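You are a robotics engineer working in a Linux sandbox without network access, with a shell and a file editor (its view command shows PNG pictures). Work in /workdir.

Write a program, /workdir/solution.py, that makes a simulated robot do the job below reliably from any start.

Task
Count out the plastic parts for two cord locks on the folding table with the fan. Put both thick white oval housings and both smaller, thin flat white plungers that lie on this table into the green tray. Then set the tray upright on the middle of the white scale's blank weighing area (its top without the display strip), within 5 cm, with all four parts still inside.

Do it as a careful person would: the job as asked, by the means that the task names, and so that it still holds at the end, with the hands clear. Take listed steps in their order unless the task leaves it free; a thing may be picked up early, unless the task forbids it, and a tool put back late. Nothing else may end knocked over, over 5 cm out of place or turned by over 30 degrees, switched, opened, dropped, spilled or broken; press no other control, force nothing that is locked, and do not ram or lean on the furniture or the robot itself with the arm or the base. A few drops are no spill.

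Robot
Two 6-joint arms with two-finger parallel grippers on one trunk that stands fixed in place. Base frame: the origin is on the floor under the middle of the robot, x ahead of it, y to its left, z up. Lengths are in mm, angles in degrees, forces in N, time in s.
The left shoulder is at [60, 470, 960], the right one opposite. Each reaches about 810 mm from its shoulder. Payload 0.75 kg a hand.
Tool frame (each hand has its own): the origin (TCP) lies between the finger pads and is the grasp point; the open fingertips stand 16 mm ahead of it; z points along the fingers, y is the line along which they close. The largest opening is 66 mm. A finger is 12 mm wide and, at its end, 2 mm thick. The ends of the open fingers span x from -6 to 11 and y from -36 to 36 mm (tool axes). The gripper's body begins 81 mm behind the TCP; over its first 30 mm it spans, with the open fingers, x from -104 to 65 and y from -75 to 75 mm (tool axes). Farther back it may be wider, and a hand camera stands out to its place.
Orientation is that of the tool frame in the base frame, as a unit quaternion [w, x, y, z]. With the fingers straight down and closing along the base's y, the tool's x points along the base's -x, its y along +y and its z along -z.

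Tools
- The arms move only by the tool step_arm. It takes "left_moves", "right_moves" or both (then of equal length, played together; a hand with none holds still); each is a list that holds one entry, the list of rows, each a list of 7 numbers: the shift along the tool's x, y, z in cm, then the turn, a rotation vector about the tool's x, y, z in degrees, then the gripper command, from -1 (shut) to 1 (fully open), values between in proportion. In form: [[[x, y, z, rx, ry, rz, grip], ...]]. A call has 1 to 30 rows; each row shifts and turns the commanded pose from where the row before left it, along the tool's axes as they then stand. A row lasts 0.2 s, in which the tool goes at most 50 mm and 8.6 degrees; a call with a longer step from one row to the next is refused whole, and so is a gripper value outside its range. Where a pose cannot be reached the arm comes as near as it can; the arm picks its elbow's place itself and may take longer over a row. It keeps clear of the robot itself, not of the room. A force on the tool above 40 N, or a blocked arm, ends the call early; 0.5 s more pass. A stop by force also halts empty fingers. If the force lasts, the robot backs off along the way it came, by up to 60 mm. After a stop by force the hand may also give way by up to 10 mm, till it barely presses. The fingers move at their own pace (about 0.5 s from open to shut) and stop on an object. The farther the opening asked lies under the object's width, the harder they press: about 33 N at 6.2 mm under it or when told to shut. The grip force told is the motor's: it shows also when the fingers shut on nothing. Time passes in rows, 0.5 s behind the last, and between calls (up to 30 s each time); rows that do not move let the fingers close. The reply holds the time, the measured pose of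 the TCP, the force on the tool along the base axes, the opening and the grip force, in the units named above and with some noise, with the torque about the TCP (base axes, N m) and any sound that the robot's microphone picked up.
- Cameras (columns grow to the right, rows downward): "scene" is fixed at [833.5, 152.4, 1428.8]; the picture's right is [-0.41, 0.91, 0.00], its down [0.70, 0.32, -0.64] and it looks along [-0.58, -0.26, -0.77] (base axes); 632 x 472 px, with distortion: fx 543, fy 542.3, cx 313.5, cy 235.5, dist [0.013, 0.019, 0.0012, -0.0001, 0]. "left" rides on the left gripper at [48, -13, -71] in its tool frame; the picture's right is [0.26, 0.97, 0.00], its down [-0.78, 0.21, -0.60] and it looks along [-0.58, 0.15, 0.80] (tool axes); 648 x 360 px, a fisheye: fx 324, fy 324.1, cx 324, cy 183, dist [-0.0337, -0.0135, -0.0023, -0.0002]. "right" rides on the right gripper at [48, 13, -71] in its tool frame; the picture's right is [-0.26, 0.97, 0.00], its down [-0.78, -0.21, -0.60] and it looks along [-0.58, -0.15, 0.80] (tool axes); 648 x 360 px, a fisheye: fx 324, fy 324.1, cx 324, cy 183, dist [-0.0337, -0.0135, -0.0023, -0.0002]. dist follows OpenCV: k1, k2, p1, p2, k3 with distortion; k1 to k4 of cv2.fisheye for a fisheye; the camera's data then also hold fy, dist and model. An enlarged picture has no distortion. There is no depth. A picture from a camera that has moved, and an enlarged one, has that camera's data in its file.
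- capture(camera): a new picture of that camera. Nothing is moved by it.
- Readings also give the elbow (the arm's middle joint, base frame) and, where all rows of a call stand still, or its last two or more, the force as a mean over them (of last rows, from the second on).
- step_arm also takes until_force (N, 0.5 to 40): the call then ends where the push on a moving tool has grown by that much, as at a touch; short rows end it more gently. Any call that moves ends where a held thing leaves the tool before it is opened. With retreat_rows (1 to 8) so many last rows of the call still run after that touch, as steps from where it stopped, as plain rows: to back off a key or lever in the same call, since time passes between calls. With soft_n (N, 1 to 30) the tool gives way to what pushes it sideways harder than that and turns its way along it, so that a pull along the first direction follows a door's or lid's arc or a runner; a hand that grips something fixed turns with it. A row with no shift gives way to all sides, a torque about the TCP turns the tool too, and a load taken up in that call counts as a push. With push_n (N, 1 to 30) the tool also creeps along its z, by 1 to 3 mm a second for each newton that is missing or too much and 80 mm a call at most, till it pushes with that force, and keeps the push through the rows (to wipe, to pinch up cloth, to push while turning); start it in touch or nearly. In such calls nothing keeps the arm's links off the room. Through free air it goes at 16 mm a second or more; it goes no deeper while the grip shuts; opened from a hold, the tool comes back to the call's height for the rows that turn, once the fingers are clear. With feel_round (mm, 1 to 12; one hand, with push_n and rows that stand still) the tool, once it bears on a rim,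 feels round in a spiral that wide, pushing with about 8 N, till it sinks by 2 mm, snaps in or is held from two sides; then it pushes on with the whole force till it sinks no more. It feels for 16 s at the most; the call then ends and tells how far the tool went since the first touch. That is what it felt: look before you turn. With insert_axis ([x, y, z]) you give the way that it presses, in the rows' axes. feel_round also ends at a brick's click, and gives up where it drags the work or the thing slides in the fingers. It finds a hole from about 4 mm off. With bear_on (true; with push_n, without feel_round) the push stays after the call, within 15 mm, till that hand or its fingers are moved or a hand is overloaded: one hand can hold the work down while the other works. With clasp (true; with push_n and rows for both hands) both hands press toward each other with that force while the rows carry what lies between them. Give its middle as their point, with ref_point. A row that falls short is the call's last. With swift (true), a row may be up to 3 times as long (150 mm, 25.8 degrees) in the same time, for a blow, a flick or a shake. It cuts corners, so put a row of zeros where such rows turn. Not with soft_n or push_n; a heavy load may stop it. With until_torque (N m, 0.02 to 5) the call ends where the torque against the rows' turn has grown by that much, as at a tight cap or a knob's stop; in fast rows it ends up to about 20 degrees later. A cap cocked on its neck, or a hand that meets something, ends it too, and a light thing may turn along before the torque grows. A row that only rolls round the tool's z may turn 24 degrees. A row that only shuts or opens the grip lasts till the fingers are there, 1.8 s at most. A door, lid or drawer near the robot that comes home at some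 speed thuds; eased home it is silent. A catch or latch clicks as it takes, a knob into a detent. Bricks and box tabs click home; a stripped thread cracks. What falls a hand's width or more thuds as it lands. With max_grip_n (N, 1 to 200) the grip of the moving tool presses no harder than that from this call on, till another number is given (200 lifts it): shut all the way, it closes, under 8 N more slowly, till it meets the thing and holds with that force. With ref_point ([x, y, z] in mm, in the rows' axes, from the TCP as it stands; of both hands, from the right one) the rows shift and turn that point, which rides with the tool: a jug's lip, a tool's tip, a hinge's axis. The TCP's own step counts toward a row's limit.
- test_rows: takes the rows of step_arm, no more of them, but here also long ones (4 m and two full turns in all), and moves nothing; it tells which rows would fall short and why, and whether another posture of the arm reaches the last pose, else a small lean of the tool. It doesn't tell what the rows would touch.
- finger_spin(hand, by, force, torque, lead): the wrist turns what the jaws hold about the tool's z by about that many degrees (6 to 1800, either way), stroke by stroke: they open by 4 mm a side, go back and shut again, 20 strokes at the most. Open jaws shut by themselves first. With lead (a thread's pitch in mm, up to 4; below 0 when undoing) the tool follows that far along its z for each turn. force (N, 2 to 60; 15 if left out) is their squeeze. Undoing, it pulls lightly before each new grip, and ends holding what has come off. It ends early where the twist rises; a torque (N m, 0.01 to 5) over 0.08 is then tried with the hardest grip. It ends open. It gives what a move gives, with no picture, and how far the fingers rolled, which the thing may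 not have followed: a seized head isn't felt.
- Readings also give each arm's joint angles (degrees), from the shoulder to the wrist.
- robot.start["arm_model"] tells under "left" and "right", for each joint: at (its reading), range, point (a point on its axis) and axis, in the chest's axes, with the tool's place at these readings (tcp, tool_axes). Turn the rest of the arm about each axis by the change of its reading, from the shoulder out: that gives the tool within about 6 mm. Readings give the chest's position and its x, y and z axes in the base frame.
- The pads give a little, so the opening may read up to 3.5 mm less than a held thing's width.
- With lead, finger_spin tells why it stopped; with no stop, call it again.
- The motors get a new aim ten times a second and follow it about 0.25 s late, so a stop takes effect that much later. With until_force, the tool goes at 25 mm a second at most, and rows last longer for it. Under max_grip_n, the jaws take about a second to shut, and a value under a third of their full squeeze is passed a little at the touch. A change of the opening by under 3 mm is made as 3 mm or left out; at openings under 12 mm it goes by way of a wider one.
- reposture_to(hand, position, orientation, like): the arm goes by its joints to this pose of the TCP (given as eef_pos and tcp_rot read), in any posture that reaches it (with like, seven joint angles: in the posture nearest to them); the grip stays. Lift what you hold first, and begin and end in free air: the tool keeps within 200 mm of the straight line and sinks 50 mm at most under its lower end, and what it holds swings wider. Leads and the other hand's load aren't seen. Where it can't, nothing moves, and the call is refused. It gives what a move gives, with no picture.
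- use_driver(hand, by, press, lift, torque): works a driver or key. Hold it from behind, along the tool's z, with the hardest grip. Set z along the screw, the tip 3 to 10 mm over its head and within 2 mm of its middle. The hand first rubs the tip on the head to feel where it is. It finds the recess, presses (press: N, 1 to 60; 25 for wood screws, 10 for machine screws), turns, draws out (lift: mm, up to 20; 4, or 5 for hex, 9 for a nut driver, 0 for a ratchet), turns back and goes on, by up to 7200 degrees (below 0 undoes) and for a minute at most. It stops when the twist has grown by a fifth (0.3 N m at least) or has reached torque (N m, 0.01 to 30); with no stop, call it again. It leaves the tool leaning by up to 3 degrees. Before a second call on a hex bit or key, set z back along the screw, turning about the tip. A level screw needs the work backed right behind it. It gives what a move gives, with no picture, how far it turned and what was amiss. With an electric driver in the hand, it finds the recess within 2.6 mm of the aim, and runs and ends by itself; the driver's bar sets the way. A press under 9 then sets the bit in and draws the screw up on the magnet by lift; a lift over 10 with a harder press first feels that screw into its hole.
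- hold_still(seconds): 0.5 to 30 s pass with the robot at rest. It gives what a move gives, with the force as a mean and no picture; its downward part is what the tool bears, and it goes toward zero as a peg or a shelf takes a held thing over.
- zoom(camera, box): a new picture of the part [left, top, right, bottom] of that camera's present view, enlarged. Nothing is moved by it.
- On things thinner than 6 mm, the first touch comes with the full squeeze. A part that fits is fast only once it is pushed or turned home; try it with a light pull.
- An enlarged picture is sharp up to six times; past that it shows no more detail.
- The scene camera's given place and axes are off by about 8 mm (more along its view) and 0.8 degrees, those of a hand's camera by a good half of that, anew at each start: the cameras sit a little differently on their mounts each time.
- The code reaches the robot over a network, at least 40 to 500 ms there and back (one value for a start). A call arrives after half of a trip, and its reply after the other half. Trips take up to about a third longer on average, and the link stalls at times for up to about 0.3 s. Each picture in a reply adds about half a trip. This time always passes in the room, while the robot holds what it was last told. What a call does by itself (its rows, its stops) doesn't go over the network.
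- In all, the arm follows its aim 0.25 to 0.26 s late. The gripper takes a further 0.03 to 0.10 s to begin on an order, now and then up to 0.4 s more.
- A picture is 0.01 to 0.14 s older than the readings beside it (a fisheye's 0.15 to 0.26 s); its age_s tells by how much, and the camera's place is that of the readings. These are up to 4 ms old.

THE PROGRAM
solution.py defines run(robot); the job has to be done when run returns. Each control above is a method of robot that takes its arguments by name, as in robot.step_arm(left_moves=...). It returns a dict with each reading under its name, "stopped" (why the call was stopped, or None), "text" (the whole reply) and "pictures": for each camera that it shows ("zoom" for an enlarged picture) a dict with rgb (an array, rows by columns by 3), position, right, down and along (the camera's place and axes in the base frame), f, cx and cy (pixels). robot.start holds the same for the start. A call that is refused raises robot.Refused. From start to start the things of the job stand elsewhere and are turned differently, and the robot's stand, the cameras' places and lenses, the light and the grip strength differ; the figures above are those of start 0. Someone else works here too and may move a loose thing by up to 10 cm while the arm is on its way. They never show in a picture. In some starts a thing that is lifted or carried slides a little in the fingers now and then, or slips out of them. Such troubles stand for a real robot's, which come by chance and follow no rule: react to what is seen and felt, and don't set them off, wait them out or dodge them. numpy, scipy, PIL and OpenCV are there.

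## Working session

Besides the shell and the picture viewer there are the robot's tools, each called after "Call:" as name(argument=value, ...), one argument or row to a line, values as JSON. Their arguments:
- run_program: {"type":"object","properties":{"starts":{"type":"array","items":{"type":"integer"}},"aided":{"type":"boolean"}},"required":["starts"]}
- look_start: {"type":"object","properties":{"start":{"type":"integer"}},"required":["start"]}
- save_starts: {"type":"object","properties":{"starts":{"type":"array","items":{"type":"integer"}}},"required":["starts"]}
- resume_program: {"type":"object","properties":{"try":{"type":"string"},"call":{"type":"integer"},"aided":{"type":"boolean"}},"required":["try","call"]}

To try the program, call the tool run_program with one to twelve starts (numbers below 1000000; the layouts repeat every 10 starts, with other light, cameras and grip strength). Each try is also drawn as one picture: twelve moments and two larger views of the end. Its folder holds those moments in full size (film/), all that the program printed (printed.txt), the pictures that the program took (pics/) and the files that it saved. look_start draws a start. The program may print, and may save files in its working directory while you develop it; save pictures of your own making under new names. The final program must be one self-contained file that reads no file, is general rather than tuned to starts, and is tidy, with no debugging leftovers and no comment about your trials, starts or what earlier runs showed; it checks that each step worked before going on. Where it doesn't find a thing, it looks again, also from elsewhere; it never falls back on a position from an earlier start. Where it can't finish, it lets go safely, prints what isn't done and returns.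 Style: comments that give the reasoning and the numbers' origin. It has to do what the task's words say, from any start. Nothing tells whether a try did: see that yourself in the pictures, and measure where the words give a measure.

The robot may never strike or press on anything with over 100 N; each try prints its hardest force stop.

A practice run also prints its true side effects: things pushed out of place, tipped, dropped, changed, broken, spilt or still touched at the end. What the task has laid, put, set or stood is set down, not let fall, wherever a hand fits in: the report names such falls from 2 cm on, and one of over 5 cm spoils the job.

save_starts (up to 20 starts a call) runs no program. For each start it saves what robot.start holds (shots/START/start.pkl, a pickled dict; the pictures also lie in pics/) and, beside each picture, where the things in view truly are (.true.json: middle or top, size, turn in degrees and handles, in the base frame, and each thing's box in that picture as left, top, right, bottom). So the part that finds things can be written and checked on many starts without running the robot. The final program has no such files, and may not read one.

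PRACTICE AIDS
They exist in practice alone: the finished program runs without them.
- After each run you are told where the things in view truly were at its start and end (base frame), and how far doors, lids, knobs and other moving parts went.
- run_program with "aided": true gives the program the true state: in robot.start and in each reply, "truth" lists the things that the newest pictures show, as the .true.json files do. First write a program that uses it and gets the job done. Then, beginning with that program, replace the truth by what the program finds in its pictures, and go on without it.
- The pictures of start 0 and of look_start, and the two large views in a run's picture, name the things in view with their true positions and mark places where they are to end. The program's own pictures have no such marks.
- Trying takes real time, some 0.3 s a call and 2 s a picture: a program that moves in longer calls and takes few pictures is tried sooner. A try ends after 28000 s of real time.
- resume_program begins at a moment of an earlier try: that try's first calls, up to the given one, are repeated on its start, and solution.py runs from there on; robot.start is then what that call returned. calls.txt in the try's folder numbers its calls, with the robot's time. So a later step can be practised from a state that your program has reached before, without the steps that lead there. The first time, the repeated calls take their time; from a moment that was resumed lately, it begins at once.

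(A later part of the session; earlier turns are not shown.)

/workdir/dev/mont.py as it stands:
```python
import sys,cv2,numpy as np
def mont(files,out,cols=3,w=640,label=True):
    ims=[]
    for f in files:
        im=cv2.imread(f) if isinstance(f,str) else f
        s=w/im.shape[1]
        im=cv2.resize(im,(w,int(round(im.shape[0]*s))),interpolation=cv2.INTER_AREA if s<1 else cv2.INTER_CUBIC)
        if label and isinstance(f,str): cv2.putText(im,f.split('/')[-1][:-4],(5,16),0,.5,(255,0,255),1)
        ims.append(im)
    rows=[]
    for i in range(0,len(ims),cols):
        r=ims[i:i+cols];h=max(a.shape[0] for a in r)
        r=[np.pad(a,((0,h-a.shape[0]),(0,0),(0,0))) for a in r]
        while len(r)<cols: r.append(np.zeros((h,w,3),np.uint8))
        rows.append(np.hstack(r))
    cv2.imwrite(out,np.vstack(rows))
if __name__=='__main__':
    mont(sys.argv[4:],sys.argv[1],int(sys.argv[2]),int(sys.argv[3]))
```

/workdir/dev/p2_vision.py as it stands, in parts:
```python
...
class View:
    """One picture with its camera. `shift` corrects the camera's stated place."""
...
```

```bash
cd /workdir/runs/007_start0; wc log.txt; head -c 14000 log.txt | cut -c1-210
```

```text
  503 12615 73883 log.txt
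>> next_step  call 0 t=0
>> survey  call 0 t=0
   find_mount_error pic1 -> [[-5.7  3.2  9.2] 1.0]
   find_mount_error pic2 -> [[-0.5  0.5 -1. ] 1.0]
   move left P([265.3 290.  933.1] h-0 t20) err [0.8 0.4 2. ] F [  9.3 -10.3   0.5] via P([329.2 207.8 929.5] h-0 t10)
   move left P([265.2 289.8 933.1] h-55 t20) err [-2.1  0.7  0. ] F [ 9.6 -9.7  1.5] via P([265.  290.3 934.1] h-27 t18)
   move right P([ 265.3 -290.   933.1] h-0 t20) err [0.6 0.1 1.2] F [9.9 9.  0.2] via P([ 385.5 -299.3  917.7] h0 t10)
   move right P([ 265.2 -289.7  933.1] h60 t20) err [-1.1 -0.8  0.8] F [8.5 7.3 3.6] via P([ 264.9 -290.2  933.7] h30 t18)
   find_outline pic1 -> tray(461,-29 y4 b0 s0.29 err[20 -6])
   find_outline pic2 -> tray(444,-38 y-3 b0 s0.27 err[  4 -15])
   find_outline pic3 -> tray(419,-16 y-2 b0 s0.69 err[-22   8])
   find_outline pic4 -> tray(431,-29 y-3 b0 s0.73 err[-10  -6])
   find_outline pic5 -> tray(456,-6 y-2 b0 s0.57 err[16 16])
   find_outline pic6 -> tray(450,-28 y-2 b0 s0.72 err[10 -4])
   find_outline pic7 -> tray(455,-22 y-3 b0 s0.68 err[14  2])
   find_outline pic1 -> scale(458,184 y-3 b0 s0.80 err[-12  -6])
   face_scale pic1 -> scale(458,184 y-3 b0 s0.80 err[-12  -6])
   find_outline pic2 -> scale(629,-432 y2 b0 s0.36 err[ 159 -622])
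   face_scale pic2 -> None
   find_outline pic3 -> scale(446,192 y-2 b0 s0.56 err[-24   2])
   face_scale pic3 -> scale(446,192 y-2 b0 s0.56 err[-24   2])
   find_outline pic4 -> scale(458,187 y-2 b0 s0.89 err[-12  -3])
   face_scale pic4 -> None
   find_outline pic5 -> scale(490,202 y3 b0 s0.32 err[20 12])
   face_scale pic5 -> scale(490,202 y3 b0 s0.32 err[20 12])
   find_outline pic6 -> scale(476,174 y2 b0 s0.51 err[  6 -16])
   face_scale pic6 -> scale(476,174 y2 b0 s0.51 err[  6 -16])
   find_outline pic7 -> scale(491,192 y-2 b0 s0.79 err[21  2])
   face_scale pic7 -> scale(491,192 y-2 b0 s0.79 err[21  2])
   find_outline pic1 -> fan(540,-446 y0 b0 s0.10 err[-148 -281])
   find_outline pic2 -> fan(694,-176 y0 b0 s0.56 err[  4 -11])
   find_outline pic3 -> fan(650,-148 y0 b0 s0.26 err[-39  18])
   find_outline pic4 -> fan(662,-166 y0 b0 s0.46 err[-27   0])
   find_outline pic5 -> fan(712,-162 y0 b0 s0.28 err[22  2])
   find_outline pic6 -> fan(702,-172 y0 b0 s0.43 err[14 -6])
   find_outline pic7 -> fan(704,-170 y0 b0 s0.25 err[15 -5])
   find_posts [pic1 pic2 pic3 pic4 pic5 pic6 pic7] -> [beaker(260,-320 y0 b0 s0.00) beaker(260,-300 y0 b0 s0.00) beaker(260,-280 y0 b0 s0.00) beaker(280,-320 y0 b0 s0.00) beaker(280,-300 y0 b0 s0.00) beaker(280
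>> look_into_tray  call 11 t=14
>> inspect  tray(431,-29 y-3 b0 s0.73 err[-10  -6]) 260 call 11 t=14
>> look_down_on  [431. -29. 700.] 260 call 11 t=14
   cheapest  -> C(0.1 right P([374.5 -64.4 847.6] h50 t0)   st529)
   move left P([265.1 289.7 933.1] h-70 t20) err [ 0.9 -0.7 -2.8] F [-10.8   3.8  -5.4] via P([264.1 290.1 933.1] h-63 t20)
   move right P([374.5 -64.4 847.6] h50 t0) err [-1.8  1.4 -8.3] F [-12.3 -17.5  -0.5] via P([ 319.2 -177.5  890.5] h55 t10)
   find_outline pic8 -> tray(440,-20 y-2 b0 s0.50 err[-1  3])
   find_outline pic8 -> tray(440,-20 y-2 b0 s0.50 err[-1  3])
   find_parts pic9 -> []
>> search  call 15 t=31
   find_parts pic11 -> [housing(449,-142 y28 b0 s0.92 err[15  4])]
>> fetch  housing(449,-142 y28 b0 s0.92 err[15  4]) call 17 t=31
   find_outline pic12 -> tray(434,-35 y-3 b0 s0.63 err[ -7 -12])
   find_outline pic13 -> tray(455,-22 y-3 b0 s0.67 err[14  2])
>> choose_grasp  right housing(449,-142 y28 b0 s0.92 err[15  4])  call 19 t=31
   cheapest  -> C(1.4 right P([ 407.1 -159.   802.5] h40 t0)   st475)
   move right P([ 407.1 -159.   802.5] h40 t0) err [-0.9 -1.9 -0.6] F [11.1 11.5 -6.7] via P([ 389.9 -111.   820.9] h45 t0)
   find_outline pic15 -> tray(455,-18 y-3 b0 s0.65 err[14  4])
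   watch  -> tray(440,-20 y-2 b0 s0.50 err[-1  3])
   find_outline pic14 -> tray(444,-22 y-3 b0 s0.35 err[4 2])
   find_parts pic14 -> [housing(436,-145 y26 b0 s0.94 err[2 1])]
   cheapest  -> C(1.6 right P([ 435.9 -145.4  700. ] h26 t20) 16  st434)
>> pick  C(1.6 right P([ 435.9 -145.4  700. ] h26 t20) 16  st434) call 22 t=39
   move right P([ 417.4 -154.4  756.4] h26 t20) err [1.4 0.5 3.9] F [ 7.8  6.3 -0.1] via P([ 411.8 -157.7  778.9] h33 t10)
   move right P([ 424.8 -150.8  733.8] h26 t20) err [-0.7  1.7 -0.7] F [-8.5 -9.1  4.5] 
   find_parts pic16 -> [housing(431,-139 y26 b0 s0.91 err[-3  7])]
   move right P([ 430.9 -139.4  714. ] h26 t20) err [ 0.1 -1.4  0.1] F [ -9.4 -10.9   6.8] 
   find_parts pic17 -> [housing(429,-139 y26 b0 s0.88 err[-5  7])]
   move right P([ 429.4 -139.4  711. ] h26 t20) err [-0.1 -0.4  0.7] F [-4.7 -5.8  7.7] 
   touch right [711.7, 709.4, 706.6, 704.4, 703.2, 701.7, 701.7, 701.7] xyerr [2.3 3. ] z 701.7 F [0.1 2.6 5.4]
   grip right 0 -> 14.2 P([ 432.8 -138.4  701.6] h26 t20)
>> lay_in_tray  right 16  call 37 t=57
   cheapest  -> C(6.2 right P([440.4  -4.  703. ] h85 t30)   st524)
   move right P([ 432.8 -138.4  750. ] h26 t20) err [-2.9 -2.3 -5. ] F [ 10.5   9.5 -10. ] 
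   move right P([440.4  -4.  750. ] h85 t30) err [ 0.3 -1.2  1.6] F [-13.3 -14.    4.5] via P([434.8 -73.  747.4] h55 t22)
   find_outline pic18 -> tray(455,-17 y-4 b0 s0.57 err[14  6])
   watch  -> tray(440,-20 y-2 b0 s0.50 err[-1  3])
   move right P([440.4  -4.  715. ] h85 t30) err [-0.6  0.  -0.1] F [-12.2 -13.2   7.7] 
   touch right [714.9, 712.6, 711.1, 709.9, 707.5, 704.9, 703.5, 703.5, 703.4] xyerr [2.4 2.4] z 703.4 F [6.9 7.3 3.3]
   grip right 24 -> 24.1 P([443.   -1.7 703.5] h86 t31)
   move right P([443.   -1.7 770. ] h86 t31) err [-2.5 -4.1 -8. ] F [ 9.1 10.4 -8.6] 
>> next_step  call 53 t=78
   move right P([439.9  -6.3 770. ] h85 t30) err [1.1 1.  0.1] F [14.  13.5 -9.5] 
>> look_into_tray  call 54 t=79
>> inspect  tray(440,-20 y-2 b0 s0.50 err[-3  2]) 260 call 54 t=79
>> look_down_on  [440. -20. 700.] 260 call 54 t=79
   cheapest  -> C(1.3 right P([408.6 -78.8 847.6] h80 t0)   st539)
   move right P([408.6 -78.8 847.6] h80 t0) err [ 0.7 -0.2  2.3] F [ 0.3 -0.5 -8.7] via P([424.8 -42.1 808.3] h82 t15)
   find_outline pic19 -> tray(446,-22 y-3 b0 s0.64 err[3 0])
   find_outline pic19 -> tray(446,-22 y-3 b0 s0.65 err[3 0])
   find_parts pic20 -> [housing(454,-6 y84 b3 s0.90 err[6 0])]
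>> search  call 57 t=82
   find_parts pic22 -> [housing(312,45 y62 b0 s0.90 err[20  6])]
>> fetch  housing(312,45 y62 b0 s0.90 err[20  6]) call 59 t=82
   move right P([ 265.1 -289.7  933.1] h65 t20) err [-0.3  1.   6.4] F [11.3  7.7 -0.3] via P([ 337.2 -184.4  891.2] h72 t10)
   find_outline pic23 -> tray(450,-30 y-2 b0 s0.70 err[ 8 -8])
   find_outline pic24 -> tray(456,-20 y-4 b0 s0.65 err[14  2])
>> choose_grasp  left housing(312,45 y62 b0 s0.90 err[20  6])  call 62 t=91
   cheapest  -> C(-0.9 left P([288.7  60.8 820.5] h-59 t10)   st517)
   move left P([288.7  60.8 820.5] h-59 t10) err [-0.4  1.8 -3.5] F [-9.8 19.8 -0.6] via P([277.3 175.  874.8] h-64 t5)
   find_outline pic26 -> tray(450,-30 y-2 b0 s0.70 err[ 8 -8])
   watch  -> tray(446,-22 y-3 b0 s0.65 err[3 0])
   find_parts pic25 -> [housing(285,41 y62 b0 s0.89 err[-7  2]) plunger(328,1 y41 b0 s0.87 err[-8  0])]
   cheapest  -> C(0.4 left P([328.5   0.7 700. ] h-49 t10) 17.5  st512)
>> pick  C(0.4 left P([328.5   0.7 700. ] h-49 t10) 17.5  st512) call 65 t=97
   move left P([321.6   8.5 759.1] h-49 t10) err [-0.3  0.6  0.8] F [ 1.7 -1.4  5.8] via P([304.9  35.7 787.8] h-54 t1)
   move left P([324.4   5.4 735.5] h-49 t10) err [-0.3  0.5  0. ] F [-3.   5.5  5.8] 
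   find_parts pic27 -> [plunger(335,4 y41 b0 s0.91 err[-1  3])]
   move left P([335.    3.7 714. ] h-49 t10) err [ 0.1 -0.4  0.6] F [-9.5 15.3  6.4] 
   find_parts pic28 -> [plunger(335,4 y41 b0 s0.90 err[-1  3])]
   move left P([335.5   3.7 711. ] h-49 t10) err [ 0.3 -1.1  0.9] F [-10.3  17.6   6.9] 
   touch left [711.9, 710.3, 707.6, 706.2, 703.3, 701.6, 701.2, 701.3] xyerr [ 1.7 -2.3] z 701.1 F [-0.4  0.3  4.6]
   grip left 0 -> 16.6 P([337.1   1.  701.2] h-49 t10)
>> lay_in_tray  left 17.5  call 80 t=115
   cheapest  -> C(13.3 left P([445.2 -37.5 703. ] h-87 t30)   st559)
   move left P([337.1   1.  750. ] h-49 t10) err [-2.   4.1 -6.5] F [  9.9 -18.6  -9. ] 
   move left P([445.2 -37.5 750. ] h-87 t30) err [-1.  -2.8  5.2] F [-18.9  18.6   4.6] via P([390.  -15.9 746.5] h-67 t19)
   find_outline pic29 -> tray(450,-30 y-2 b0 s0.58 err[ 8 -8])
   watch  -> tray(446,-22 y-3 b0 s0.65 err[3 0])
   move left P([445.2 -37.5 715. ] h-87 t30) err [-0.9  0.4 -1.3] F [-17.2  16.9   8.7] 
   touch left [713.7, 711.3, 709.8, 710.0, 708.6, 707.4, 707.3, 707.0] xyerr [ 0.6 -1.4] z 707.1 F [ 18.  -20.3   3.6]
   grip left 27 -> 26.7 P([445.9 -38.7 707.2] h-87 t31)
   TRUTH moved green parts tray [443.0, -21.0, 717.0] -> [440.0, -17.0, 717.0] -3.0
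   move left P([445.9 -38.7 770. ] h-87 t31) err [ -2.8   4.4 -11.2] F [ 17.9 -19.1 -10.1] 
>> next_step  call 95 t=134
   move left P([442.4 -32.8 770. ] h-87 t29) err [-0.3  0.2 -2.4] F [ 7.  -7.3 -9.3] 
>> look_into_tray  call 96 t=135
>> inspect  tray(446,-22 y-3 b0 s0.65 err[ 6 -4]) 260 call 96 t=135
>> look_down_on  [446.  -21.5 700. ] 260 call 96 t=135
   cheapest  -> C(1.6 left P([375.5  40.5 846.1] h-52 t10)   st511)
   move left P([375.5  40.5 846.1] h-52 t10) err [ 1.4 -1.6  5.4] F [ 14.3 -18.2  -3.4] via P([408.7   4.2 806.6] h-69 t19)
   find_outline pic30 -> tray(432,-14 y-4 b0 s0.65 err[-8  3])
   find_outline pic30 -> tray(432,-14 y-6 b0 s0.65 err[-8  3])
   find_parts pic31 -> [plunger(434,-32 y4 b3 s0.91 err[-7  1]) housing(439,0 y83 b3 s0.85 err[-6  2])]
>> search  call 99 t=139
   find_parts pic33 -> [plunger(394,-120 y285 b0 s0.91 err[14  5])]
>> f
```

```bash
cd /workdir/runs/007_start0; awk 'NR>118' log.txt | grep -E "touch|TRUTH|!!|>> (fetch|lay|carry|search|next)|b3 |b21 |grip" | cut -c1-250 | head -50; grep -E "find_parts.*-> \[[a-z]" log.txt | tail -n +22 | cut -c1-200 | head -20; awk '/>> carry_tray/{f=1} f' log.txt | head -45 | cut -c1-170
```

```text
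   grip left 27 -> 26.7 P([445.9 -38.7 707.2] h-87 t31)
   TRUTH moved green parts tray [443.0, -21.0, 717.0] -> [440.0, -17.0, 717.0] -3.0
>> next_step  call 95 t=134
   find_parts pic31 -> [plunger(434,-32 y4 b3 s0.91 err[-7  1]) housing(439,0 y83 b3 s0.85 err[-6  2])]
>> search  call 99 t=139
>> fetch  plunger(394,-120 y285 b0 s0.91 err[14  5]) call 101 t=139
   touch right [712.2, 709.8, 706.5, 704.7, 703.0, 701.1, 699.9, 698.6, 698.5, 698.6] xyerr [1.2 2.8] z 698.6 F [ 7.8 11.6  9.2]
   grip right 0 -> 16.6 P([ 376.4 -119.9  698.7] h17 t11)
>> lay_in_tray  right 17.5  call 124 t=175
   touch right [715.2, 713.8, 711.1, 708.7, 707.1, 705.1, 705.2, 705.1] xyerr [0.3 2.5] z 705.1 F [0.5 0.6 5.8]
   grip right 27 -> 26.7 P([462.2   1.6 705.2] h51 t20)
>> next_step  call 139 t=194
   find_parts pic42 -> [housing(441,1 y94 b3 s0.89 err[6 2]) plunger(470,-4 y323 b3 s0.88 err[6 2]) plunger(445,-34 y4 b3 s0.86 err[6 2])]
>> search  call 143 t=198
>> fetch  housing(312,45 y62 b0 s0.90 err[20  6]) call 145 t=198
   touch left [712.3, 709.6, 707.6, 704.2, 704.0, 701.9, 700.6, 701.0, 700.9] xyerr [ 1.4 -2.1] z 700.9 F [-1.7  3.7  9.3]
   grip left 0 -> 14.2 P([294.5  38.2 700.9] h-118 t11)
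>> lay_in_tray  left 16  call 167 t=233
   touch left [715.3, 713.5, 711.8, 710.5, 710.4, 710.4] xyerr [ 2.6 -2.1] z 710.2 F [ 17.1 -16.4   2.6]
   grip left 24 -> 24.1 P([442.9 -36.4 710.3] h-87 t31)
>> next_step  call 180 t=251
   find_parts pic53 -> [plunger(457,-4 y321 b3 s0.88 err[-7  2]) housing(434,-36 y96 b3 s0.88 err[-6  1]) housing(429,1 y94 b3 s0.84 err[-6  2])]
>> search  call 184 t=255
>> carry_tray  call 294 t=387
   TRUTH moved green parts tray [439.0, -19.0, 717.0] -> [437.0, -22.0, 719.0] -5.0
   grip left 0 -> 1.8 P([444.   29.4 712.7] h-4 t17)
   TRUTH moved green parts tray [437.0, -22.0, 719.0] -> [436.0, -20.0, 750.0] -5.0
   TRUTH moved green parts tray [436.0, -20.0, 750.0] -> [474.0, 172.0, 760.0] -5.0
   TRUTH moved green parts tray [474.0, 172.0, 760.0] -> [478.0, 176.0, 751.0] -5.0
   TRUTH moved green parts tray [477.0, 177.0, 743.0] -> [476.0, 177.0, 739.0] -5.0
   TRUTH moved green parts tray [475.0, 177.0, 737.0] -> [479.0, 175.0, 738.0] -5.0
   touch left [744.4, 742.1, 739.9, 737.7, 735.9, 732.9, 730.6, 731.0, 730.4] xyerr [ 2.7 -1.8] z 730.1 F [ 9.3 -3.6  2.5]
   grip left 14 -> 13.8 P([486.7 225.6 730.1] h-3 t18)
   grip left 28 -> 27.8 P([485.9 225.3 730. ] h-3 t18)
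>> next_step  call 324 t=431
   find_parts pic146 -> [plunger(496,183 y317 b21 s0.89 err[-9 -4]) housing(469,191 y92 b21 s0.87 err[-8 -2]) housing(473,155 y94 b21 s0.85 err[-8 -2]!TYPE)]
>> search  call 328 t=437
>> carry_tray  call 294 t=387
>> inspect  scale(458,184 y-3 b0 s0.80 err[-12  -6]) 330 call 294 t=387
>> look_down_on  [458. 184. 700.] 330 call 294 t=387
   cheapest  -> C(-0.9 left P([400.8 195.  936.6] h-36 t10)   st516)
   move right P([ 265.1 -289.7  933.1] h80 t20) err [-1.  -0.4  1.8] F [11.3  7.9  0.8] via P([ 265.2 -289.5  933.3] h82 t20)
   move left P([400.8 195.  936.6] h-36 t10) err [-0.1 -0.7 -0.5] F [-16.   13.8  -5.4] via P([411.1 281.6 937.3] h-24 t10)
   find_outline pic139 -> scale(456,184 y-2 b0 s0.84 err[-14  -6])
   face_scale pic139 -> scale(456,184 y-2 b0 s0.84 err[-14  -6])
>> choose_tray_move  call 297 t=395
   cheapest [C(373.6 left P([490.  -20.1 712.5] h86 t12)  (0, 0, 1, 0, 12.0) st682) C(396.4 left P([487.  -19.9 713.4] h86 t20)  (0, 0, 1, 0, 20.0) st702) C(332.7 left P(
   find_outline pic140 -> scale(470,163 y0 b0 s0.43 err[  0 -27])
   find_outline pic141 -> scale(491,192 y-2 b0 s0.78 err[21  2])
   move left P([421.5  48.7 802. ] h-2 t17) err [-2.1  5.9 -4.1] F [-11.   13.8   3.8] via P([410.8 121.6 868.4] h-19 t4)
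   find_outline pic142 -> tray(434,-16 y-4 b0 s0.38 err[-5  4])
   move left P([435.   36.6 749.4] h-2 t17) err [ 0.9 -2.7  2.9] F [-12.2  15.1   4.8] 
   find_outline pic143 -> tray(434,-14 y-6 b0 s0.40 err[-5  5])
   move left P([437.3  37.  744.6] h-3 t17) err [ 1.3 -1.9  0.3] F [-14.3  15.4   4.7] 
   move left P([443.4  29.6 713. ] h-3 t17) err [-0.3  0.6 -0.6] F [-12.9  14.5   7.6] 
   TRUTH moved green parts tray [439.0, -19.0, 717.0] -> [437.0, -22.0, 719.0] -5.0
   grip left 0 -> 1.8 P([444.   29.4 712.7] h-4 t17)
   TRUTH moved green parts tray [437.0, -22.0, 719.0] -> [436.0, -20.0, 750.0] -5.0
   move left P([443.4  29.6 751. ] h-3 t17) err [-1.5  2.5 -7.3] F [ 15.9 -16.7  -9.6] 
   TRUTH moved green parts tray [436.0, -20.0, 750.0] -> [474.0, 172.0, 760.0] -5.0
   move left P([483.9 227.1 751. ] h-3 t17) err [-3.6 -3.9  2.4] F [16.5 -8.9 -8.8] 
   find_outline pic144 -> scale(490,192 y0 b0 s0.40 err[20  2])
   watch  -> scale(456,184 y-2 b0 s0.84 err[-14  -6])
   TRUTH moved green parts tray [474.0, 172.0, 760.0] -> [478.0, 176.0, 751.0] -5.0
   move left P([483.9 227.1 741. ] h-3 t17) err [ 1.1 -0.4  3.4] F [ 3.1 -1.6  5.9] 
   TRUTH moved green parts tray [477.0, 177.0, 743.0] -> [476.0, 177.0, 739.0] -5.0
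   TRUTH moved green parts tray [475.0, 177.0, 737.0] -> [479.0, 175.0, 738.0] -5.0
   touch left [744.4, 742.1, 739.9, 737.7, 735.9, 732.9, 730.6, 731.0, 730.4] xyerr [ 2.7 -1.8] z 730.1 F [ 9.3 -3.6  2.5]
   grip left 14 -> 13.8 P([486.7 225.6 730.1] h-3 t18)
   grip left 28 -> 27.8 P([485.9 225.3 730. ] h-3 t18)
   move left P([476.4 236.6 775.7] h-3 t18) err [-1.1 -0.5 -0.6] F [14.1 -6.7 -8.2] 
   move left P([475.3 236.  788. ] h-4 t18) err [-1.   1.8 -1.6] F [ 4.1 -2.6 -8.9] 
>> next_step  call 324 t=431
>> look_into_tray  call 324 t=431
>> inspect  tray(474,184 y-6 b18 s0.70 err[-6 10]) 260 call 324 t=431
>> look_down_on  [474.5 183.5 718. ] 260 call 324 t=431
   cheapest  -> C(-0.9 left P([434.5 190.3 886.8] h-35 t10)   st529)
   move right P([ 265.1 -289.7  933.1] h75 t20) err [-0.3  0.3  1.9] F [7.3 1.4 0.4] via P([ 264.6 -289.9  934. ] h78 t20)
   move left P([434.5 190.3 886.8] h-35 t10) err [ 0.7 -0.8  0.8] F [-17.7  14.5  -3. ] via P([453.7 214.3 836.6] h-20 t4)
   find_outline pic145 -> tray(470,173 y-8 b18 s0.57 err[-10  -1])
   find_outline pic145 -> scale(460,186 y-2 b0 s0.47 err[-10  -4])
   find_outline pic145 -> tray(470,173 y-8 b18 s0.57 err[-10  -1])
```

View /workdir/runs/007_start0/film.png

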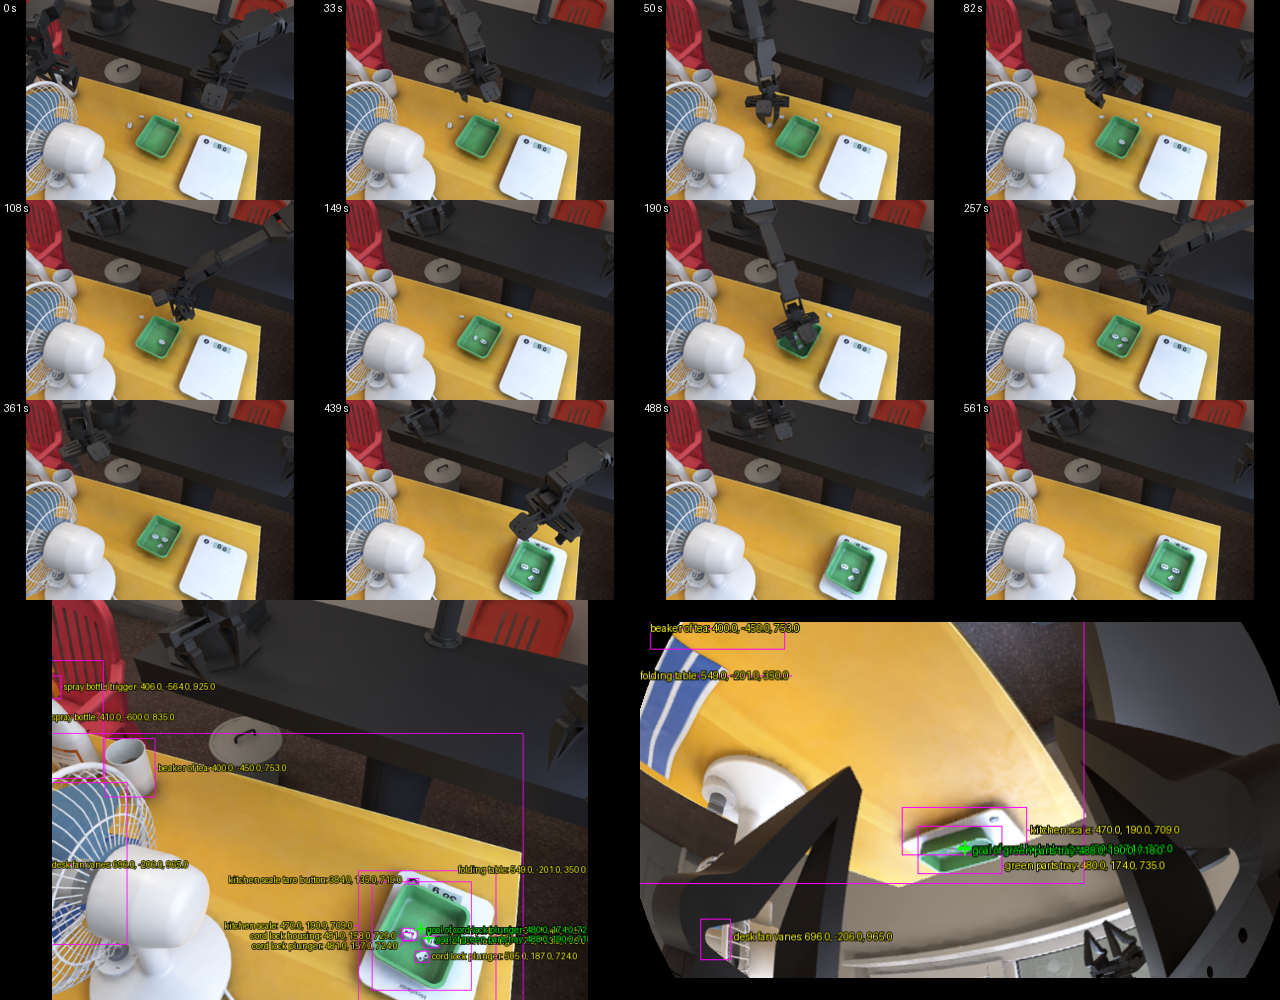

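```bash
cd /workdir/dev; cat > off.py <<'EOF'
import json,glob,sys,os,time
exec(''.join(open(f'/workdir/dev/{n}.py').read() for n in('p1_things','p2_vision','p3_arm','p4_plan','p5_job')))
from mont import mont
from geo import truth
np.set_printoptions(precision=1,suppress=True,linewidth=200)
def pics(run):
    d=glob.glob(f'/workdir/runs/{run}')[0]
    return sorted([f for f in glob.glob(d+'/pics/*.png') if not os.path.basename(f).startswith('000_')],key=lambda f:int(os.path.basename(f).split('_')[0]))
def load(f):
    j=json.load(open(f[:-4]+'.json'));j['rgb']=cv2.imread(f)[:,:,::-1];return View(j)
EOF
ls ../runs/007_start0/pics | grep png | head -16 | tr '\n' ' '; ls ../runs/007_start0/pics | grep -c png; cat ../runs/007_start0/pics/000_left.json | head -c 600; grep -m1 find_posts ../runs/007_start0/log.txt | grep -o "beaker([0-9,-]*" | tr '\n' ' ' | sed 's/beaker//g'
```

```text
000_left.png 000_right.png 000_scene.png 001_left.png 002_right.png 004_left.png 007_left.png 009_right.png 012_right.png 013_scene.png 017_right.png 018_zoom.png 020_scene.png 021_zoom.png 022_left.png 023_scene.png 228
{"position": [351.2, 112.1, 1013.4], "right": [-0.2532, 0.9673, 0.0121], "down": [0.7818, 0.1972, 0.5915], "along": [0.5698, 0.1593, -0.8062], "f": 324.0, "cx": 324.0, "cy": 183.0, "fy": 324.1, "dist": [-0.0337, -0.0135, -0.0023, -0.0002], "model": "fisheye", "age_s": 0.156}(260,-320 (260,-300 (260,-280 (280,-320 (280,-300 (280,-280 (380,-460 (380,-440 (400,-580 (400,-560 (400,-540 (400,-520 (400,-480 (400,-460 (400,-440 (400,-420 (420,-580 (420,-560 (420,-540 (420,-520 (420,-480 (420,-460 (420,-440 (440,-600 (440,-580 (440,-560 (500,-420 (500,-400 (500,-380 (500,-360 (500,-340 (520,-460 (520,-420 (520,-400 (520,-380 (520,-360 (520,-340 (540,-460 (540,-440 (540,-420 (540,-400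 (540,-380 (540,-360 (540,-340 (560,-460 (560,-440 (560,-420 (560,-400 (560,-380 (560,-360 (560,-340 (580,-400 (580,-380 (580,-360 (580,-340 (580,320 (580,340 (600,-380 (600,-360 (600,-340 (600,320 (600,340 (600,360 (620,-380 (620,-360 (620,320 (620,340 (620,360 (640,-380 (640,-360 (640,-340 (640,300 (640,320 (640,340 (640,360 (660,-380 (660,-360 (660,300 (660,320 (660,340 (660,360 (680,-360 (680,320 (680,340 (680,360 (700,-360 (700,320 (700,340 (700,360 (700,380 (720,320 (720,340 (720,360 (720,380 (740,320 (740,340 (740,360 (740,380 (760,300 (760,320 (760,340 (760,360 (760,380 (780,200 (780,220 (780,240 (780,260 (780,280 (780,300 (780,320 (780,340 (780,360 (800,80 (800,100 (800,120 (800,140 (800,160 (800,180 (800,200 (800,220 (800,240 (800,260 (800,280 (800,300 (800,320 (800,340 (800,360 (820,40 (820,60 (820,80 (820,100 (820,120 (820,140 (820,160 (820,180 (820,200 (820,220 (820,240 (820,260 (820,280 (820,300 (820,320 (820,340 (840,40 (840,60 (840,80 (840,100 (840,120 (840,140 (840,160 (840,180 (840,200 (840,220 (840,240 (840,260 (840,280 (860,40 (860,60 (860,80 (860,100 (860,120 
```

```bash
cd /workdir/dev; P=../runs/007_start0/pics; python3 mont.py /tmp/m.png 3 520 $P/004_left.png $P/007_left.png $P/009_right.png $P/012_right.png $P/017_right.png $P/022_left.png
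```

```text
(no output)
```

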